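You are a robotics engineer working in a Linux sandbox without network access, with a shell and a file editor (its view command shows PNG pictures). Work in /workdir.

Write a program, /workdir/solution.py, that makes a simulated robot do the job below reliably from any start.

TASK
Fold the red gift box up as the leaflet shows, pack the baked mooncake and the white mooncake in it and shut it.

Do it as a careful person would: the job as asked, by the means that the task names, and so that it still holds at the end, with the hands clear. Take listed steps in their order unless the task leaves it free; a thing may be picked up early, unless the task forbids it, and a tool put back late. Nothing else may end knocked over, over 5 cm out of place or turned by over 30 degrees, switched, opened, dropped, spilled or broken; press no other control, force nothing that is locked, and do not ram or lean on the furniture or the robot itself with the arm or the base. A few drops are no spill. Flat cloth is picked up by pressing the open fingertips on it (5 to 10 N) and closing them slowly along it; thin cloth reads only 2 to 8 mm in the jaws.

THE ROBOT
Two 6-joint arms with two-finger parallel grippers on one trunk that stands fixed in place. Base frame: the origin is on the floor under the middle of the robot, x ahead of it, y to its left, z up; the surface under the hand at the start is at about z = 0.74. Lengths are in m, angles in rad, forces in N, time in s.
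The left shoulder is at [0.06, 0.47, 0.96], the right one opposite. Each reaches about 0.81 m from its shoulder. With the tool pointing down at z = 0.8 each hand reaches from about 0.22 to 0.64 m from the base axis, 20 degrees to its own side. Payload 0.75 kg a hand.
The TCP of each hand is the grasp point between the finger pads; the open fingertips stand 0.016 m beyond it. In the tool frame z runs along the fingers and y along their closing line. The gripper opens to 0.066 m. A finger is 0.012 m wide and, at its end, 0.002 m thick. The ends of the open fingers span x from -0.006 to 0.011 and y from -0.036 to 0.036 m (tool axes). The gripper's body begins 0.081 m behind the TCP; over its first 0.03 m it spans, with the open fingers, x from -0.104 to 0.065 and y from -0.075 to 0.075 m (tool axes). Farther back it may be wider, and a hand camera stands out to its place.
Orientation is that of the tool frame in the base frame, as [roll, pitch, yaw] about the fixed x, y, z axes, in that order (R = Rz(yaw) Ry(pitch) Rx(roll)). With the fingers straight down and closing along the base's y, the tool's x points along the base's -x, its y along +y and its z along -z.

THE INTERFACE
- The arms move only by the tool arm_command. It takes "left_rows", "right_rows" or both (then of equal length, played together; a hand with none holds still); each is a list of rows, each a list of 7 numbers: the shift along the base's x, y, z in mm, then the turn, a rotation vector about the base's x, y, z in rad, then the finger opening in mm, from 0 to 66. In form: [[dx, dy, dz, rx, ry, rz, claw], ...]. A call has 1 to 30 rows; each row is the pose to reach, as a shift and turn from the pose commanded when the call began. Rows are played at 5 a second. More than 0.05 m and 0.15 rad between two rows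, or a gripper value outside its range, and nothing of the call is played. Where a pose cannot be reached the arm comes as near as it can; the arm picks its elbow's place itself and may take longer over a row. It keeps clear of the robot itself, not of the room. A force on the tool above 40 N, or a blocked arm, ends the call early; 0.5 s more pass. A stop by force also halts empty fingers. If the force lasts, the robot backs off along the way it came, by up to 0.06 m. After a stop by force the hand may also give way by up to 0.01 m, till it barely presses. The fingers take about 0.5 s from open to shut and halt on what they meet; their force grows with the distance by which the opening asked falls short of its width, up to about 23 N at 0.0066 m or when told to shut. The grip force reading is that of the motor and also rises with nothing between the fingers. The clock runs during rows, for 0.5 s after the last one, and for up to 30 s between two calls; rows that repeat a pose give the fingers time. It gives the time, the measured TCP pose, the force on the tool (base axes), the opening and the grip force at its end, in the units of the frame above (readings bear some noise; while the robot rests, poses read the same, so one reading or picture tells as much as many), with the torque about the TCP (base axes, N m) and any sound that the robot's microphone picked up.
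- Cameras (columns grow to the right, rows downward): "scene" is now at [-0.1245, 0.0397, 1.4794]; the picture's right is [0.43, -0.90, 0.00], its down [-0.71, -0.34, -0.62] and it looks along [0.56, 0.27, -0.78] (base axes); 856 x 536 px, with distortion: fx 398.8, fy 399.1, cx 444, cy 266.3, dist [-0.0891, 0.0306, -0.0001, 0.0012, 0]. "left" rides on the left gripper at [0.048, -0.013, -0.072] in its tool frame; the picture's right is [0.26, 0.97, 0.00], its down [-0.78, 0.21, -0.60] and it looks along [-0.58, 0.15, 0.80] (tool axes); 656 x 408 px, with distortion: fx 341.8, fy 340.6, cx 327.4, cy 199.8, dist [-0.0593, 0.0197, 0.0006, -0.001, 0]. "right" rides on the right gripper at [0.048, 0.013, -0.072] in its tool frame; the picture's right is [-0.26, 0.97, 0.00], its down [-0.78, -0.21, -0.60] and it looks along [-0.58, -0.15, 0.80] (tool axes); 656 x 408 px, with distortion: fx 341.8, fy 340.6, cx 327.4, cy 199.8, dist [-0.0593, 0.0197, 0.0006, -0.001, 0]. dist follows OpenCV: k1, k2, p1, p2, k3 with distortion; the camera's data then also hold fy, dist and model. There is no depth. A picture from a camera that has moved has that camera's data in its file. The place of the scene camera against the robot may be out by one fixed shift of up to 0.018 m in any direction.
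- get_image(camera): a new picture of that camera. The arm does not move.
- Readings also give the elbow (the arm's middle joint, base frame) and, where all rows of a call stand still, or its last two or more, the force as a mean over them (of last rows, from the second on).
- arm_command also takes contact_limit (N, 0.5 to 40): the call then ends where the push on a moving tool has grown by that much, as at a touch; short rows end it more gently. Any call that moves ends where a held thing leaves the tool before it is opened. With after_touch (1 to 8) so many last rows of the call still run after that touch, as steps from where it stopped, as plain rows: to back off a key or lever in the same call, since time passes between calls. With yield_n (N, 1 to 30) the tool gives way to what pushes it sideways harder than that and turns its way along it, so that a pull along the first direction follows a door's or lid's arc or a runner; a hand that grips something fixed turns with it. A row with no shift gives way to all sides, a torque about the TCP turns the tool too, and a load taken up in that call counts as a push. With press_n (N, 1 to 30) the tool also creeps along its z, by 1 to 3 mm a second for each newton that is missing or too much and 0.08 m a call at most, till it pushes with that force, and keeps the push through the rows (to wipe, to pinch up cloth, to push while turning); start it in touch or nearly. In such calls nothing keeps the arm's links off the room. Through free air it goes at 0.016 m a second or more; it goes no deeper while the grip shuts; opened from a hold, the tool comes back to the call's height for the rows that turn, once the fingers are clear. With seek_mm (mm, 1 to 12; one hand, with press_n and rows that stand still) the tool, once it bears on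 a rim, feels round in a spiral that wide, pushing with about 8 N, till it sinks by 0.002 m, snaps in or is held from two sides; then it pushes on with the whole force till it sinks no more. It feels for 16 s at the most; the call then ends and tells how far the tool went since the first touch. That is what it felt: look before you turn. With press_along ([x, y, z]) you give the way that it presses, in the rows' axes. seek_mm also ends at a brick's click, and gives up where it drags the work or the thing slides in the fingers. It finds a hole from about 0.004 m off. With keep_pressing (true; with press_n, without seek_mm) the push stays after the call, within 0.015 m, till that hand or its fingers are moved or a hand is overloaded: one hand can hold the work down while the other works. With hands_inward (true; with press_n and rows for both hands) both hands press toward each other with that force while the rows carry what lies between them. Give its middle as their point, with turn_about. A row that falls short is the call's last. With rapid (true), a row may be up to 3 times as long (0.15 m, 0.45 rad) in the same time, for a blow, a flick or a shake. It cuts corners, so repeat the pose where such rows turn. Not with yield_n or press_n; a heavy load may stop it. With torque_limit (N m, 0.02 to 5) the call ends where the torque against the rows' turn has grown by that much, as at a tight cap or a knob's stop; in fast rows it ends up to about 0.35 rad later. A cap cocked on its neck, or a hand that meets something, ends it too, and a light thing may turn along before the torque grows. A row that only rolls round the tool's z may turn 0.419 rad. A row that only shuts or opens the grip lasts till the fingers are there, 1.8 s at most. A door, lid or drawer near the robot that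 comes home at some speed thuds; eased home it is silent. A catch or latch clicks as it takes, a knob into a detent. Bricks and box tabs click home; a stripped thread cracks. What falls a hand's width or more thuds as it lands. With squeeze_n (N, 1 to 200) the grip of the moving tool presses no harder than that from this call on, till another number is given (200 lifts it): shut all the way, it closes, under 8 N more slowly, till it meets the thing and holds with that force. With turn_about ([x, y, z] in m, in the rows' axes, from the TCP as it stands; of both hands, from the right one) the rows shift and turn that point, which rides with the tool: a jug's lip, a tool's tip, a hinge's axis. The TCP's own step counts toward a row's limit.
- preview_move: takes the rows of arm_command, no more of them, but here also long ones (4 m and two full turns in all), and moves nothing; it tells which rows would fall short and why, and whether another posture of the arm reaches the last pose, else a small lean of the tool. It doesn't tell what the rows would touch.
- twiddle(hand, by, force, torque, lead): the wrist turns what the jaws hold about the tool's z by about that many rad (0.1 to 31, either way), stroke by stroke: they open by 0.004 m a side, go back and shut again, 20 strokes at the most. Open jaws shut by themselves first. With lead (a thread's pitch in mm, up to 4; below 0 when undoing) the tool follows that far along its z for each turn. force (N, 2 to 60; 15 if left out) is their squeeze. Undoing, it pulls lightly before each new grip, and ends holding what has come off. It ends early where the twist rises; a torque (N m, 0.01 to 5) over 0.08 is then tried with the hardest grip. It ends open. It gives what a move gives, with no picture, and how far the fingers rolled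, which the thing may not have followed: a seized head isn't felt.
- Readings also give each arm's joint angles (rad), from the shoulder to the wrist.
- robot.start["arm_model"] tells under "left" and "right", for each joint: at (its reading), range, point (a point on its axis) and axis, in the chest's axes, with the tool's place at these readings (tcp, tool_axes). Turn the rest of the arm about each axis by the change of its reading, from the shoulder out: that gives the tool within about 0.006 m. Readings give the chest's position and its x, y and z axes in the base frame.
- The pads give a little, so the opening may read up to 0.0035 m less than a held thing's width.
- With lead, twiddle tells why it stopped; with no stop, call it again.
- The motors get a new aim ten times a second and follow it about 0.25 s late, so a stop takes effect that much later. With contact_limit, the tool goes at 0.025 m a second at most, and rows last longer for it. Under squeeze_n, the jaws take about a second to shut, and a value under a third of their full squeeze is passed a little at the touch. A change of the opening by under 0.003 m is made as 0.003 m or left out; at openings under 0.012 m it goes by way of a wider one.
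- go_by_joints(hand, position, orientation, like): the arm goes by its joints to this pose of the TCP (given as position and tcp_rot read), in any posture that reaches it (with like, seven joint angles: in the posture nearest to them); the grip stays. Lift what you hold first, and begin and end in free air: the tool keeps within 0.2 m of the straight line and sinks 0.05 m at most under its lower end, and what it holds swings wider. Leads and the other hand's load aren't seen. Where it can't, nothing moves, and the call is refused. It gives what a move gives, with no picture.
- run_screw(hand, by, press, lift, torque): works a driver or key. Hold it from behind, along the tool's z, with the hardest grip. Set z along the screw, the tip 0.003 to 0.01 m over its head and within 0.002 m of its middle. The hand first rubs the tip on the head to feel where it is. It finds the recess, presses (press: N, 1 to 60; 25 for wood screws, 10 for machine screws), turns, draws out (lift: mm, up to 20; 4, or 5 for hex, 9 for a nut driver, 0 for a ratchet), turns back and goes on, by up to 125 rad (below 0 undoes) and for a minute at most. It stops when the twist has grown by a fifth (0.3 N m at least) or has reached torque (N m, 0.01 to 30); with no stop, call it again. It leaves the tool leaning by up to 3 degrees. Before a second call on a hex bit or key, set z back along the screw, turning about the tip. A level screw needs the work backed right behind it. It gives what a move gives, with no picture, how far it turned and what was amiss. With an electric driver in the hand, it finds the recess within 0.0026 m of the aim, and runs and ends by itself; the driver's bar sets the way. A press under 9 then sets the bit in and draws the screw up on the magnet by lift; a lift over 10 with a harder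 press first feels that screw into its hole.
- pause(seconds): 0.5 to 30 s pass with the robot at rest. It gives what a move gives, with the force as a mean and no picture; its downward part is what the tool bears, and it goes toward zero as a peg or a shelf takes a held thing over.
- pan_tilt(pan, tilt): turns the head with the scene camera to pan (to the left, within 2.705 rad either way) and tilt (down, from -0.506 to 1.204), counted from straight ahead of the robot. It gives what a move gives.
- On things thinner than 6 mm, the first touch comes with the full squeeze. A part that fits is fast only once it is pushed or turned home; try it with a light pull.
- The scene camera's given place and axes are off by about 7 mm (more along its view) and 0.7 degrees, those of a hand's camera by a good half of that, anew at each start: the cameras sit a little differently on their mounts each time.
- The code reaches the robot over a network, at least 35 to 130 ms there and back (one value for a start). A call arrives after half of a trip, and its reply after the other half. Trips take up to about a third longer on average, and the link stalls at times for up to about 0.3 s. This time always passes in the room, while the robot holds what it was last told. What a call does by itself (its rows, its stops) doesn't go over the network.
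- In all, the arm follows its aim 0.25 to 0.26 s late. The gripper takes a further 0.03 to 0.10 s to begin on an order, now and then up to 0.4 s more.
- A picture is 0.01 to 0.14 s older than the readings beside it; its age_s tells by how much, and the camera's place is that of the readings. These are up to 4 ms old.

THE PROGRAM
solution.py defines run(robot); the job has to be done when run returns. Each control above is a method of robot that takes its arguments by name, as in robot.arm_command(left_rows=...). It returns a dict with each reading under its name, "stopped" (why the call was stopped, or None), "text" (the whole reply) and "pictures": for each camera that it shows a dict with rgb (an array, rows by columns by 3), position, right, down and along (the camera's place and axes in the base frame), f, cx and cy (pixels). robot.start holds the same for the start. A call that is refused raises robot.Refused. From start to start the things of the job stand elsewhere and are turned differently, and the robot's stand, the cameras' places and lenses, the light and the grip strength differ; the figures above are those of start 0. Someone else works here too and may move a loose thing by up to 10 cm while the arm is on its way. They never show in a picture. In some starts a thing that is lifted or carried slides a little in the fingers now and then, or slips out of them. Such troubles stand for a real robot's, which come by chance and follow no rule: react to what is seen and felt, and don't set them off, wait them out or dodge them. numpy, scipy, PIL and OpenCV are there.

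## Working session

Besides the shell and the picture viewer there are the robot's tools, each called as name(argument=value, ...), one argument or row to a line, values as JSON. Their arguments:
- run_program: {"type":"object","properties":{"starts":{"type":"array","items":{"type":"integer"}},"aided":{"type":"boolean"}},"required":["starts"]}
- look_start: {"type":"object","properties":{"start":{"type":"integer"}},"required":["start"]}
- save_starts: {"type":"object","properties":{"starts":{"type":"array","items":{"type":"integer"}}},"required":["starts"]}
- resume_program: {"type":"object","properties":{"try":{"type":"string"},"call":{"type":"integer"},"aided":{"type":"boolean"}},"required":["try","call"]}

Start 0 reads:
time_s: 0.0
left_position: [0.4237, 0.4233, 1.0372]
left_tcp_rot: [3.14, -0.019, -3.141]
left_wrist_force: [-0.4, 0.6, 0.8]
left_ft_torque: [0.07, 0.02, 0.01]
left_finger_gap: 0.066
left_gripper_force: 0.0
left_joint angles: [0.127, 0.04, 0.0, 1.599, 0.002, 1.524, 0.127]
left_elbow: [0.131, 0.4609, 1.2571]
right_position: [0.2876, -0.0139, 1.0614]
right_tcp_rot: [-3.121, -0.01, -3.133]
right_wrist_force: [-0.3, -1.2, -0.5]
right_ft_torque: [0.01, -0.01, 0.02]
right_finger_gap: 0.066
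right_gripper_force: 0.0
right_joint angles: [1.108, 0.667, 0.0, 0.555, 0.0, 1.943, 1.1]
right_elbow: [0.1639, -0.262, 1.159]
chest position: [0.0, -0.0, 0.96]
chest axes: [[1.0, 0.0004, 0.0], [-0.0004, 1.0, 0.0], [0.0, 0.0, 1.0]]
head pan, tilt: [0.449, 0.902]
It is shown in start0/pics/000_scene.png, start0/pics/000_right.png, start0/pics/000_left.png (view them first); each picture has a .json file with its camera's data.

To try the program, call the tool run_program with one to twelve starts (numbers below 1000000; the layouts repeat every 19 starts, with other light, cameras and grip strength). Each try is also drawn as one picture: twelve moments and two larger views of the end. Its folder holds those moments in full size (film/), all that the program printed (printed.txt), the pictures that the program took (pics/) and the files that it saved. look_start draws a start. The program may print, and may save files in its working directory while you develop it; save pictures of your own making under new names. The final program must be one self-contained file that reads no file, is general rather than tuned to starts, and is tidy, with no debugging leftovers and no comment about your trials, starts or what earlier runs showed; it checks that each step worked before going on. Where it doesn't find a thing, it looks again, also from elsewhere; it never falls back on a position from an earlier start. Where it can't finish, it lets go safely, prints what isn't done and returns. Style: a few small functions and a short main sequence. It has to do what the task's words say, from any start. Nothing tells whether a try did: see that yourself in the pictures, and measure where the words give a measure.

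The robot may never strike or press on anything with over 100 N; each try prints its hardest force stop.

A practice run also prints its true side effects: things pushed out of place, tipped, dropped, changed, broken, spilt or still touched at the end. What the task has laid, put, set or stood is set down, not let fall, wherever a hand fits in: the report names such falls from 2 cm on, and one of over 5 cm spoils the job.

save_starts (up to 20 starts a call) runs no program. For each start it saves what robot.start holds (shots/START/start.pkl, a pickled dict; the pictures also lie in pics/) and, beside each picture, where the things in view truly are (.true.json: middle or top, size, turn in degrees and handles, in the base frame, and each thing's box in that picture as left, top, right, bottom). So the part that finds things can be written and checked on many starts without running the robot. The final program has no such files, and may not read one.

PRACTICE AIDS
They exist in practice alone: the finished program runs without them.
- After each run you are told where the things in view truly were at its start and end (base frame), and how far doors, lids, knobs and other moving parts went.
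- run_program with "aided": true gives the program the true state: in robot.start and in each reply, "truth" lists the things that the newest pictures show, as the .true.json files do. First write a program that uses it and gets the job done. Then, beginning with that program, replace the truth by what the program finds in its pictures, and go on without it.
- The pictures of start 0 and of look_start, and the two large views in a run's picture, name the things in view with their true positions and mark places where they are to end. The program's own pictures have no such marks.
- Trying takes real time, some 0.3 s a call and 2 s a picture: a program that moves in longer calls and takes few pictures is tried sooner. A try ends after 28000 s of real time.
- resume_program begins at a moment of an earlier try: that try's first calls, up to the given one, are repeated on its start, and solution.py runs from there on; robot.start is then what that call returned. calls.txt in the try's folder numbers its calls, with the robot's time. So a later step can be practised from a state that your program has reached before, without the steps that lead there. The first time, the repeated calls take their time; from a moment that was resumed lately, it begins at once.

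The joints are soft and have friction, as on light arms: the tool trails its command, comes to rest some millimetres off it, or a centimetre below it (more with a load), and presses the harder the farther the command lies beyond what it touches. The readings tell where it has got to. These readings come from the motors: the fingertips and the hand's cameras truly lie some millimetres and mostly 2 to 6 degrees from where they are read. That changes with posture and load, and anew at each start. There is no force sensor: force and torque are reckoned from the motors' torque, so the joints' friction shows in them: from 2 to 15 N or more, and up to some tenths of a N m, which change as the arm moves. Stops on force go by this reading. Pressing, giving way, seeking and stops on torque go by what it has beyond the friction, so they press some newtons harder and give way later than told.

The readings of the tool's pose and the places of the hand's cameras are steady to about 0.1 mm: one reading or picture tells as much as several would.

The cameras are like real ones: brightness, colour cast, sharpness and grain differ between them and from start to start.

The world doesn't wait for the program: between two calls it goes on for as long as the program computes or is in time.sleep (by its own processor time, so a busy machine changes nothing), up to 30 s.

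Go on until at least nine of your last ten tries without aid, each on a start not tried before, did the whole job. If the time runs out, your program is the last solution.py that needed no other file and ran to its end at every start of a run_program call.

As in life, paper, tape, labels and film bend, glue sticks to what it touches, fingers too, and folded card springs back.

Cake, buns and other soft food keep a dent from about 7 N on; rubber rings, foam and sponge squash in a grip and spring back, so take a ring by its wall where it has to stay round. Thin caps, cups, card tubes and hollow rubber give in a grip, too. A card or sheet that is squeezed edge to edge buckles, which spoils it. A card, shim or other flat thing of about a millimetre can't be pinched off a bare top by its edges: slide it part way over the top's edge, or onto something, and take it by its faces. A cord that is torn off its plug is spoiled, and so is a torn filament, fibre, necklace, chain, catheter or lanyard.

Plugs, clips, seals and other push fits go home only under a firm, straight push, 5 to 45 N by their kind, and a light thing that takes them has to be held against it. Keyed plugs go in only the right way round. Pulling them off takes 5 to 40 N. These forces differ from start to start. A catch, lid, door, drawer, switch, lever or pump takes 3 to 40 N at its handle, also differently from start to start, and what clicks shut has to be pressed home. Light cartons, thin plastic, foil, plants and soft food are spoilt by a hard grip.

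```bash
cd /workdir; ls -laR . | head -50; cat start0/pics/*.json; nproc; free -g; python3 -c "import cv2, scipy, numpy; print(cv2.__version__, scipy.__version__, numpy.__version__)"; pip list 2>/dev/null
```

```text
.:
total 16
drwxr-xr-x  4 agent agent 4096 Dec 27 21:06 .
drwxr-xr-x 22 root  root  4096 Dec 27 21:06 ..
drwxr-xr-x  2 agent agent 4096 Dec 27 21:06 pics
drwxr-xr-x  3 agent agent 4096 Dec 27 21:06 start0

./pics:
total 8
drwxr-xr-x 2 agent agent 4096 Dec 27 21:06 .
drwxr-xr-x 4 agent agent 4096 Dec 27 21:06 ..

./start0:
total 12
drwxr-xr-x 3 agent agent 4096 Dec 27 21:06 .
drwxr-xr-x 4 agent agent 4096 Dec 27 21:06 ..
drwxr-xr-x 2 agent agent 4096 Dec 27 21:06 pics

./start0/pics:
total 1240
drwxr-xr-x 2 agent agent   4096 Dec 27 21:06 .
drwxr-xr-x 3 agent agent   4096 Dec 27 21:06 ..
-rw-r--r-- 1 agent agent    275 Jan  1  1970 000_left.json
-rw-r--r-- 1 agent agent 317677 Jan  1  1970 000_left.png
-rw-r--r-- 1 agent agent    278 Jan  1  1970 000_right.json
-rw-r--r-- 1 agent agent 323428 Jan  1  1970 000_right.png
-rw-r--r-- 1 agent agent    277 Jan  1  1970 000_scene.json
-rw-r--r-- 1 agent agent 605937 Jan  1  1970 000_scene.png
{"position": [0.3758, 0.4109, 1.1101], "right": [-0.2562, 0.9666, 0.007], "down": [0.7875, 0.2044, 0.5814], "along": [0.5606, 0.1544, -0.8136], "f": 341.8, "cx": 327.4, "cy": 199.8, "fy": 340.6, "dist": [-0.0593, 0.0197, 0.0006, -0.001, 0], "model": "radial", "age_s": 0.028}{"position": [0.2398, 0.0012, 1.1343], "right": [0.2482, 0.9685, -0.0222], "down": [0.7837, -0.1871, 0.5923], "along": [0.5695, -0.1644, -0.8054], "f": 341.8, "cx": 327.4, "cy": 199.8, "fy": 340.6, "dist": [-0.0593, 0.0197, 0.0006, -0.001, 0], "model": "radial", "age_s": 0.019}{"position": [-0.1245, 0.0397, 1.4794], "right": [0.4347, -0.9006, 0.0], "down":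 [-0.7065, -0.341, -0.6201], "along": [0.5585, 0.2696, -0.7845], "f": 398.8, "cx": 444.0, "cy": 266.3, "fy": 399.1, "dist": [-0.0891, 0.0306, -0.0001, 0.0012, 0], "model": "radial", "age_s": 0.031}2
               total        used        free      shared  buff/cache   available
Mem:               3           0           3           0           0           3
Swap:              0           0           0
4.12.0 1.16.1 2.3.5
```

View /workdir/start0/pics/000_scene.png

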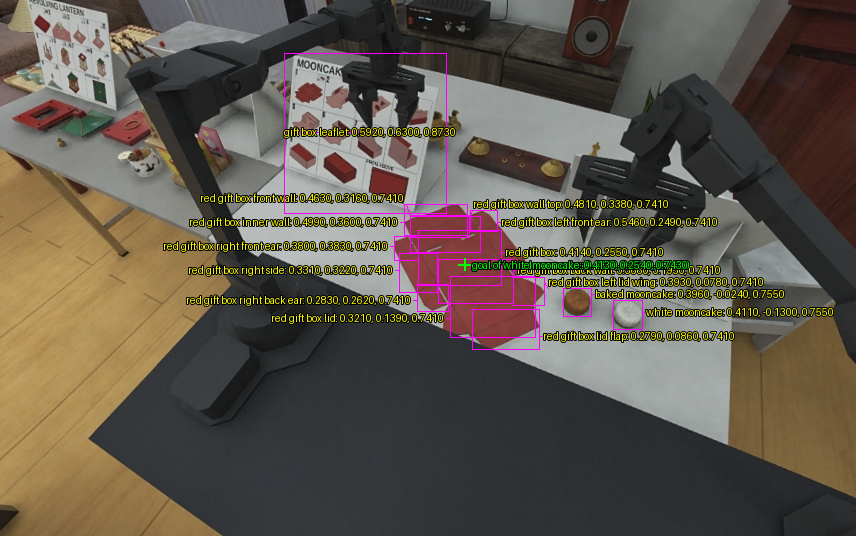

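View /workdir/start0/pics/000_right.png

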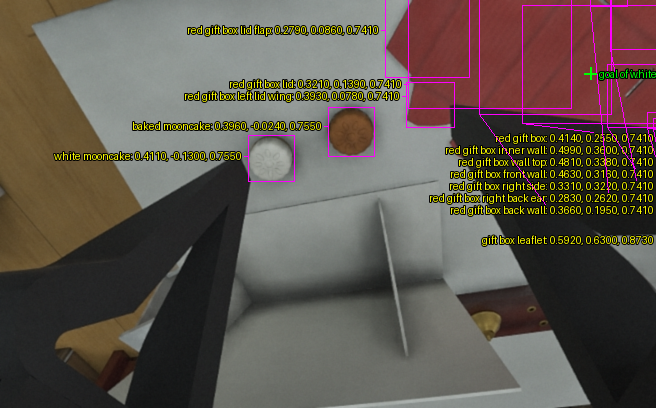

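View /workdir/start0/pics/000_left.png

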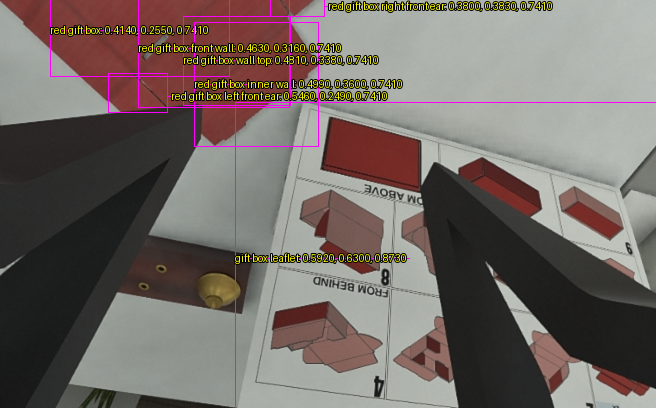

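save_starts(
  starts=[0,1,2,3,4,5,6,7,8,9,10,11,12,13,14,15,16,17,18],
)

```text
shots/0: start.pkl, pics/000_scene.true.json, pics/000_right.true.json, pics/000_left.true.json
shots/1: start.pkl, pics/000_scene.true.json, pics/000_right.true.json, pics/000_left.true.json
shots/2: start.pkl, pics/000_scene.true.json, pics/000_right.true.json, pics/000_left.true.json
shots/3: start.pkl, pics/000_scene.true.json, pics/000_right.true.json, pics/000_left.true.json
shots/4: start.pkl, pics/000_scene.true.json, pics/000_right.true.json, pics/000_left.true.json
shots/5: start.pkl, pics/000_scene.true.json, pics/000_right.true.json, pics/000_left.true.json
shots/6: start.pkl, pics/000_scene.true.json, pics/000_right.true.json, pics/000_left.true.json
shots/7: start.pkl, pics/000_scene.true.json, pics/000_right.true.json, pics/000_left.true.json
shots/8: start.pkl, pics/000_scene.true.json, pics/000_right.true.json, pics/000_left.true.json
shots/9: start.pkl, pics/000_scene.true.json, pics/000_right.true.json, pics/000_left.true.json
shots/10: start.pkl, pics/000_scene.true.json, pics/000_right.true.json, pics/000_left.true.json
shots/11: start.pkl, pics/000_scene.true.json, pics/000_right.true.json, pics/000_left.true.json
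shots/12: start.pkl, pics/000_scene.true.json, pics/000_right.true.json, pics/000_left.true.json
shots/13: start.pkl, pics/000_scene.true.json, pics/000_right.true.json, pics/000_left.true.json
shots/14: start.pkl, pics/000_scene.true.json, pics/000_right.true.json, pics/000_left.true.json
shots/15: start.pkl, pics/000_scene.true.json, pics/000_right.true.json, pics/000_left.true.json
shots/16: start.pkl, pics/000_scene.true.json, pics/000_right.true.json, pics/000_left.true.json
shots/17: start.pkl, pics/000_scene.true.json, pics/000_right.true.json, pics/000_left.true.json
shots/18: start.pkl, pics/000_scene.true.json, pics/000_right.true.json, pics/000_left.true.json
```

```bash
cd /workdir; ls shots/0 shots/0/pics; cat shots/0/pics/000_scene.true.json; echo; python3 -c "
import pickle
s=pickle.load(open('shots/0/start.pkl','rb'))
for k,v in s.items():
    if k!='pictures': print(k, ':', v)
for k,v in s['pictures'].items():
    print(k,{a:(b if a!='rgb' else b.shape) for a,b in v.items()})
"
```

```text
shots/0:
pics
start.pkl

shots/0/pics:
000_left.json
000_left.png
000_left.true.json
000_right.json
000_right.png
000_right.true.json
000_scene.json
000_scene.png
000_scene.true.json
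{"time_s": 0.0, "things": [{"name": "red gift box", "centre": [0.414, 0.255, 0.741], "size": [0.163, 0.103, 0.003], "yaw": 141.0, "tilt": 0, "foot_top_z": [0.74, 0.743], "box": [418, 230, 501, 285]}, {"name": "baked mooncake", "centre": [0.396, -0.024, 0.755], "size": [0.055, 0.055, 0.031], "yaw": 17.0, "tilt": 0, "foot_top_z": [0.74, 0.771], "box": [563, 288, 591, 316]}, {"name": "red gift box inside", "top": [0.413, 0.254, 0.743], "size": [0.136, 0.066], "yaw": 141.0}, {"name": "white mooncake", "centre": [0.411, -0.13, 0.755], "size": [0.055, 0.055, 0.031], "yaw": -55.0, "tilt": 0, "foot_top_z": [0.74, 0.771], "box": [613, 300, 642, 329]}, {"name": "red gift box right front ear", "centre": [0.38, 0.383, 0.741], "handles": [[0.397, 0.398, 0.741]], "moves": "turns", "axis": [0.78, -0.63, 0.0], "pivot": [0.361, 0.36, 0.741], "now": -0.0, "shut_open": [90.0, 0.0], "box": [394, 236, 418, 260]}, {"name": "red gift box inner wall", "centre": [0.499, 0.36, 0.741], "handles": [[0.509, 0.374, 0.741]], "moves": "turns", "axis": [0.78, -0.63, 0.0], "pivot": [0.483, 0.341, 0.741], "now": -0.0, "shut_open": [90.0, 0.0], "box": [404, 204, 467, 235]}, {"name": "red gift box wall top", "centre": [0.481, 0.338, 0.741], "moves": "turns", "axis": [0.78, -0.63, 0.0], "pivot": [0.479, 0.335, 0.741], "now": -0.0, "shut_open": [90.0, 0.0], "box": [410, 215, 469, 237]}, {"name": "red gift box front wall", "centre": [0.463, 0.316, 0.741], "moves": "turns", "axis": [0.78, -0.63, 0.0], "pivot": [0.447, 0.296, 0.741], "now": -0.0, "shut_open": [90.0, 0.0], "box": [410, 216, 480, 252]}, {"name": "red gift box right side", "centre": [0.331, 0.322, 0.741], "moves": "turns", "axis": [0.63, 0.78, 0.0], "pivot": [0.351, 0.306, 0.741], "now": -0.0, "shut_open": [90.0, 0.0], "box": [399, 253, 437, 292]},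 {"name": "red gift box lid flap", "centre": [0.279, 0.086, 0.741], "handles": [[0.27, 0.076, 0.741]], "moves": "turns", "axis": [-0.78, 0.63, 0.0], "pivot": [0.292, 0.103, 0.741], "now": -0.0, "shut_open": [90.0, 0.0], "box": [472, 309, 539, 349]}, {"name": "gift box leaflet", "centre": [0.592, 0.63, 0.873], "size": [0.42, 0.193, 0.265], "yaw": -90.0, "tilt": 0, "foot_top_z": [0.74, 1.005], "box": [284, 53, 446, 213]}, {"name": "red gift box left lid wing", "centre": [0.393, 0.078, 0.741], "handles": [[0.399, 0.057, 0.741]], "moves": "turns", "axis": [-0.63, -0.78, 0.0], "pivot": [0.381, 0.091, 0.741], "now": 0.0, "shut_open": [90.0, 0.0], "box": [513, 277, 544, 305]}, {"name": "red gift box lid", "centre": [0.321, 0.139, 0.741], "moves": "turns", "axis": [-0.78, 0.63, 0.0], "pivot": [0.35, 0.175, 0.741], "now": -0.0, "shut_open": [90.0, 0.0], "box": [450, 276, 535, 337]}, {"name": "red gift box left front ear", "centre": [0.546, 0.249, 0.741], "handles": [[0.553, 0.273, 0.741]], "moves": "turns", "axis": [0.78, -0.63, 0.0], "pivot": [0.529, 0.225, 0.741], "now": -0.0, "shut_open": [90.0, 0.0], "box": [470, 210, 497, 231]}, {"name": "red gift box right back ear", "centre": [0.283, 0.262, 0.741], "handles": [[0.272, 0.243, 0.741]], "moves": "turns", "axis": [-0.78, 0.63, 0.0], "pivot": [0.3, 0.285, 0.741], "now": 0.0, "shut_open": [90.0, 0.0], "box": [417, 284, 448, 311]}, {"name": "red gift box back wall", "centre": [0.366, 0.195, 0.741], "moves": "turns", "axis": [-0.78, 0.63, 0.0], "pivot": [0.382, 0.215, 0.741], "now": -0.0, "shut_open": [90.0, 0.0], "box": [438, 259, 513, 303]}]}
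stopped : None
text : time_s: 0.0
left_position: [0.4237, 0.4233, 1.0372]
left_tcp_rot: [3.14, -0.019, -3.141]
left_wrist_force: [-0.4, 0.6, 0.8]
left_ft_torque: [0.07, 0.02, 0.01]
left_finger_gap: 0.066
left_gripper_force: 0.0
left_joint angles: [0.127, 0.04, 0.0, 1.599, 0.002, 1.524, 0.127]
left_elbow: [0.131, 0.4609, 1.2571]
right_position: [0.2876, -0.0139, 1.0614]
right_tcp_rot: [-3.121, -0.01, -3.133]
right_wrist_force: [-0.3, -1.2, -0.5]
right_ft_torque: [0.01, -0.01, 0.02]
right_finger_gap: 0.066
right_gripper_force: 0.0
right_joint angles: [1.108, 0.667, 0.0, 0.555, 0.0, 1.943, 1.1]
right_elbow: [0.1639, -0.262, 1.159]
chest position: [0.0, -0.0, 0.96]
chest axes: [[1.0, 0.0004, 0.0], [-0.0004, 1.0, 0.0], [0.0, 0.0, 1.0]]
head pan, tilt: [0.449, 0.902]
time_s : 0.0
left_position : [0.4237, 0.4233, 1.0372]
left_tcp_rot : [3.14, -0.019, -3.141]
left_wrist_force : [-0.4, 0.6, 0.8]
left_ft_torque : [0.07, 0.02, 0.01]
left_finger_gap : 0.066
left_gripper_force : 0.0
left_joint angles : [0.127, 0.04, 0.0, 1.599, 0.002, 1.524, 0.127]
left_elbow : [0.131, 0.4609, 1.2571]
right_position : [0.2876, -0.0139, 1.0614]
right_tcp_rot : [-3.121, -0.01, -3.133]
right_wrist_force : [-0.3, -1.2, -0.5]
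right_ft_torque : [0.01, -0.01, 0.02]
right_finger_gap : 0.066
right_gripper_force : 0.0
right_joint angles : [1.108, 0.667, 0.0, 0.555, 0.0, 1.943, 1.1]
right_elbow : [0.1639, -0.262, 1.159]
chest position : [0.0, -0.0, 0.96]
chest axes : [[1.0, 0.0004, 0.0], [-0.0004, 1.0, 0.0], [0.0, 0.0, 1.0]]
head pan, tilt : [0.449, 0.902]
arm_model : {'left': {'at': [0.12741, 0.04049, 0.0, 1.59785, 0.00122, 1.52385, 0.12689], 'range': [[-3.05433, 3.05433], [-1.81514, 1.22173], [0.0, 0.0], [0.03491, 3.10669], [-3.05433, 3.05433], [-1.8326, 2.19911], [-3.05433, 3.05433]], 'point': [[0.06, 0.47, -0.048], [0.06, 0.47, 0.0], [0.06, 0.47, 0.0], [0.1311, 0.4609, 0.2973], [0.329, 0.4356, 0.2838], [0.428, 0.4229, 0.2771], [0.4258, 0.423, 0.1723]], 'axis': [[0.0, 0.0, -1.0], [0.127, 0.9919, 0.0], [0.0, 0.0, 0.0], [0.127, 0.9919, 0.0], [-0.9896, 0.1267, 0.0676], [0.1269, 0.9919, -0.0011], [0.0208, -0.0015, 0.9998]], 'slides': [False, False, False, False, False, False, False], 'tcp': [0.4239, 0.4232, 0.0774], 'tool_axes': [[-0.9998, -0.0004, 0.02], [-0.0004, 1.0, 0.0015], [-0.02, 0.0015, -0.9998]]}, 'right': {'at': [1.10776, 0.66706, 0.0, 0.55536, 0.00087, 1.94273, 1.09921], 'range': [[-3.05433, 3.05433], [-1.81514, 1.22173], [0.0, 0.0], [0.03491, 3.10669], [-3.05433, 3.05433], [-1.8326, 2.19911], [-3.05433, 3.05433]], 'point': [[0.06, -0.47, -0.0481], [0.06, -0.47, 0.0], [0.06, -0.47, 0.0], [0.1638, -0.2621, 0.1988], [0.2478, -0.0939, 0.2671], [0.2898, -0.0098, 0.3012], [0.2886, -0.012, 0.1965]], 'axis': [[0.0, 0.0, 1.0], [-0.8947, 0.4467, 0.0], [0.0, 0.0, 0.0], [-0.8947, 0.4467, 0.0], [0.4199, 0.841, 0.3413], [-0.8948, 0.4465, 0.0008], [-0.0112, -0.0208, -0.9997]], 'slides': [False, False, False, False, False, False, False], 'tcp': [0.2876, -0.0139, 0.1015], 'tool_axes': [[-0.9999, -0.0079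, 0.0106], [-0.0081, 0.9998, -0.0207], [-0.0104, -0.0208, -0.9997]]}}
scene {'position': array([-0.1245,  0.0397,  1.4794]), 'right': array([ 0.4347, -0.9006,  0.    ]), 'down': array([-0.7065, -0.341 , -0.6201]), 'along': array([ 0.5585,  0.2696, -0.7845]), 'f': 398.8, 'cx': 444.0, 'cy': 266.3, 'fy': 399.1, 'dist': array([-0.0891,  0.0306, -0.0001,  0.0012,  0.    ]), 'model': 'radial', 'age_s': 0.031, 'rgb': (536, 856, 3)}
right {'position': array([0.2398, 0.0012, 1.1343]), 'right': array([ 0.2482,  0.9685, -0.0222]), 'down': array([ 0.7837, -0.1871,  0.5923]), 'along': array([ 0.5695, -0.1644, -0.8054]), 'f': 341.8, 'cx': 327.4, 'cy': 199.8, 'fy': 340.6, 'dist': array([-0.0593,  0.0197,  0.0006, -0.001 ,  0.    ]), 'model': 'radial', 'age_s': 0.019, 'rgb': (408, 656, 3)}
left {'position': array([0.3758, 0.4109, 1.1101]), 'right': array([-0.2562,  0.9666,  0.007 ]), 'down': array([0.7875, 0.2044, 0.5814]), 'along': array([ 0.5606,  0.1544, -0.8136]), 'f': 341.8, 'cx': 327.4, 'cy': 199.8, 'fy': 340.6, 'dist': array([-0.0593,  0.0197,  0.0006, -0.001 ,  0.    ]), 'model': 'radial', 'age_s': 0.028, 'rgb': (408, 656, 3)}
```

View /workdir/shots/0/pics/000_scene.png

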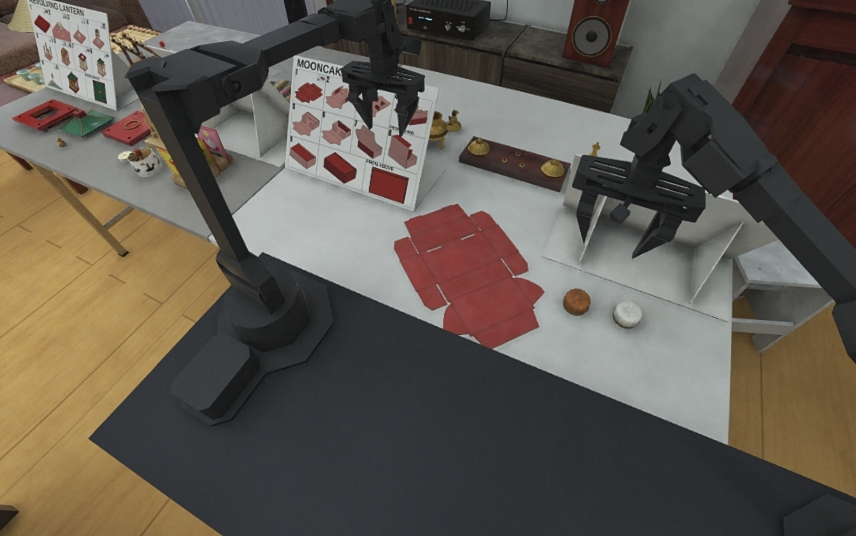

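```bash
cd /workdir; python3 -c "
import cv2, numpy as np, json
ims=[cv2.imread(f'shots/{i}/pics/000_scene.png') for i in range(19)]
for k in range(4):
    sub=ims[k*6:k*6+6]
    sub=[cv2.resize(s,(856,536)) for s in sub]
    while len(sub)<6: sub.append(np.zeros_like(sub[0]))
    for j,s in enumerate(sub): cv2.putText(s,str(k*6+j),(10,520),0,1,(0,255,255),2)
    cv2.imwrite(f'/tmp/m{k}.png',np.vstack([np.hstack(sub[2*r:2*r+2]) for r in range(3)]))
for i in range(19):
    d={}
    for c in ['scene','left','right']:
        for t in json.load(open(f'shots/{i}/pics/000_{c}.true.json'))['things']: d[t['name']]=t
    print(i,[(n,t.get('centre'),t.get('size'),t.get('yaw')) for n,t in d.items() if 'moves' not in t and 'inside' not in n])
"
```

```text
0 [('red gift box', [0.414, 0.255, 0.741], [0.163, 0.103, 0.003], 141.0), ('baked mooncake', [0.396, -0.024, 0.755], [0.055, 0.055, 0.031], 17.0), ('white mooncake', [0.411, -0.13, 0.755], [0.055, 0.055, 0.031], -55.0), ('gift box leaflet', [0.592, 0.63, 0.873], [0.42, 0.193, 0.265], -90.0)]
1 [('red gift box', [0.438, 0.278, 0.741], [0.163, 0.103, 0.003], -101.0), ('baked mooncake', [0.492, 0.055, 0.755], [0.055, 0.055, 0.031], 72.0), ('white mooncake', [0.375, 0.058, 0.755], [0.055, 0.055, 0.031], -150.0)]
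2 [('red gift box', [0.37, 0.33, 0.741], [0.163, 0.103, 0.003], 56.0), ('baked mooncake', [0.439, -0.107, 0.755], [0.055, 0.055, 0.031], -16.0), ('white mooncake', [0.292, 0.063, 0.755], [0.055, 0.055, 0.031], -56.0)]
3 [('red gift box', [0.429, 0.227, 0.741], [0.163, 0.103, 0.003], -102.0), ('baked mooncake', [0.336, 0.006, 0.755], [0.055, 0.055, 0.031], 37.0), ('white mooncake', [0.435, -0.06, 0.755], [0.055, 0.055, 0.031], 73.0)]
4 [('red gift box', [0.488, 0.297, 0.741], [0.163, 0.103, 0.003], -77.0), ('baked mooncake', [0.398, -0.089, 0.755], [0.055, 0.055, 0.031], -83.0), ('white mooncake', [0.396, 0.07, 0.755], [0.055, 0.055, 0.031], 85.0), ('altar set leaflet', [0.691, -0.03, 0.873], [0.42, 0.193, 0.265], 90.0)]
5 [('red gift box', [0.353, 0.338, 0.741], [0.163, 0.103, 0.003], -92.0), ('baked mooncake', [0.35, 0.093, 0.755], [0.055, 0.055, 0.031], -165.0), ('white mooncake', [0.372, -0.036, 0.755], [0.055, 0.055, 0.031], -83.0)]
6 [('red gift box', [0.396, 0.261, 0.741], [0.163, 0.103, 0.003], 78.0), ('baked mooncake', [0.351, 0.107, 0.755], [0.055, 0.055, 0.031], -108.0), ('white mooncake', [0.43, -0.065, 0.755], [0.055, 0.055, 0.031], 90.0)]
7 [('red gift box', [0.469, 0.355, 0.741], [0.163, 0.103, 0.003], -105.0), ('baked mooncake', [0.485, 0.03, 0.755], [0.055, 0.055, 0.031], -172.0), ('white mooncake', [0.378, -0.022, 0.755], [0.055, 0.055, 0.031], 160.0)]
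8 [('red gift box', [0.427, 0.29, 0.741], [0.163, 0.103, 0.003], -62.0), ('baked mooncake', [0.453, 0.065, 0.755], [0.055, 0.055, 0.031], -141.0), ('white mooncake', [0.368, -0.044, 0.755], [0.055, 0.055, 0.031], -163.0)]
9 [('red gift box', [0.409, 0.222, 0.741], [0.163, 0.103, 0.003], 85.0), ('baked mooncake', [0.407, -0.109, 0.755], [0.055, 0.055, 0.031], -19.0), ('white mooncake', [0.473, 0.053, 0.755], [0.055, 0.055, 0.031], 23.0)]
10 [('red gift box', [0.44, 0.232, 0.741], [0.163, 0.103, 0.003], -90.0), ('baked mooncake', [0.429, 0.013, 0.755], [0.055, 0.055, 0.031], 80.0), ('white mooncake', [0.443, -0.114, 0.755], [0.055, 0.055, 0.031], 51.0)]
11 [('red gift box', [0.384, 0.244, 0.741], [0.163, 0.103, 0.003], 144.0), ('baked mooncake', [0.442, -0.091, 0.755], [0.055, 0.055, 0.031], -170.0), ('white mooncake', [0.365, -0.066, 0.755], [0.055, 0.055, 0.031], 91.0)]
12 [('red gift box', [0.429, 0.289, 0.741], [0.163, 0.103, 0.003], -61.0), ('baked mooncake', [0.534, 0.003, 0.755], [0.055, 0.055, 0.031], 86.0), ('white mooncake', [0.384, -0.065, 0.755], [0.055, 0.055, 0.031], -170.0)]
13 [('red gift box', [0.569, 0.347, 0.741], [0.163, 0.103, 0.003], 71.0), ('baked mooncake', [0.463, 0.074, 0.755], [0.055, 0.055, 0.031], -168.0), ('white mooncake', [0.389, -0.032, 0.755], [0.055, 0.055, 0.031], 44.0)]
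14 [('red gift box', [0.4, 0.252, 0.741], [0.163, 0.103, 0.003], -85.0), ('baked mooncake', [0.474, 0.043, 0.755], [0.055, 0.055, 0.031], 11.0), ('white mooncake', [0.444, -0.14, 0.755], [0.055, 0.055, 0.031], -34.0)]
15 [('red gift box', [0.422, 0.168, 0.741], [0.163, 0.103, 0.003], -74.0), ('baked mooncake', [0.483, -0.116, 0.755], [0.055, 0.055, 0.031], 177.0), ('white mooncake', [0.385, -0.075, 0.755], [0.055, 0.055, 0.031], 59.0)]
16 [('red gift box', [0.441, 0.205, 0.741], [0.163, 0.103, 0.003], -12.0), ('baked mooncake', [0.414, -0.09, 0.755], [0.055, 0.055, 0.031], -27.0), ('white mooncake', [0.461, -0.22, 0.755], [0.055, 0.055, 0.031], -89.0)]
17 [('red gift box', [0.415, 0.246, 0.741], [0.163, 0.103, 0.003], 156.0), ('baked mooncake', [0.45, -0.065, 0.755], [0.055, 0.055, 0.031], -84.0), ('white mooncake', [0.45, -0.201, 0.755], [0.055, 0.055, 0.031], 5.0), ('altar set leaflet', [0.641, -0.18, 0.873], [0.42, 0.193, 0.265], 90.0)]
18 [('red gift box', [0.5, 0.284, 0.741], [0.163, 0.103, 0.003], -74.0), ('baked mooncake', [0.466, 0.067, 0.755], [0.055, 0.055, 0.031], -120.0), ('white mooncake', [0.364, 0.069, 0.755], [0.055, 0.055, 0.031], 90.0)]
```

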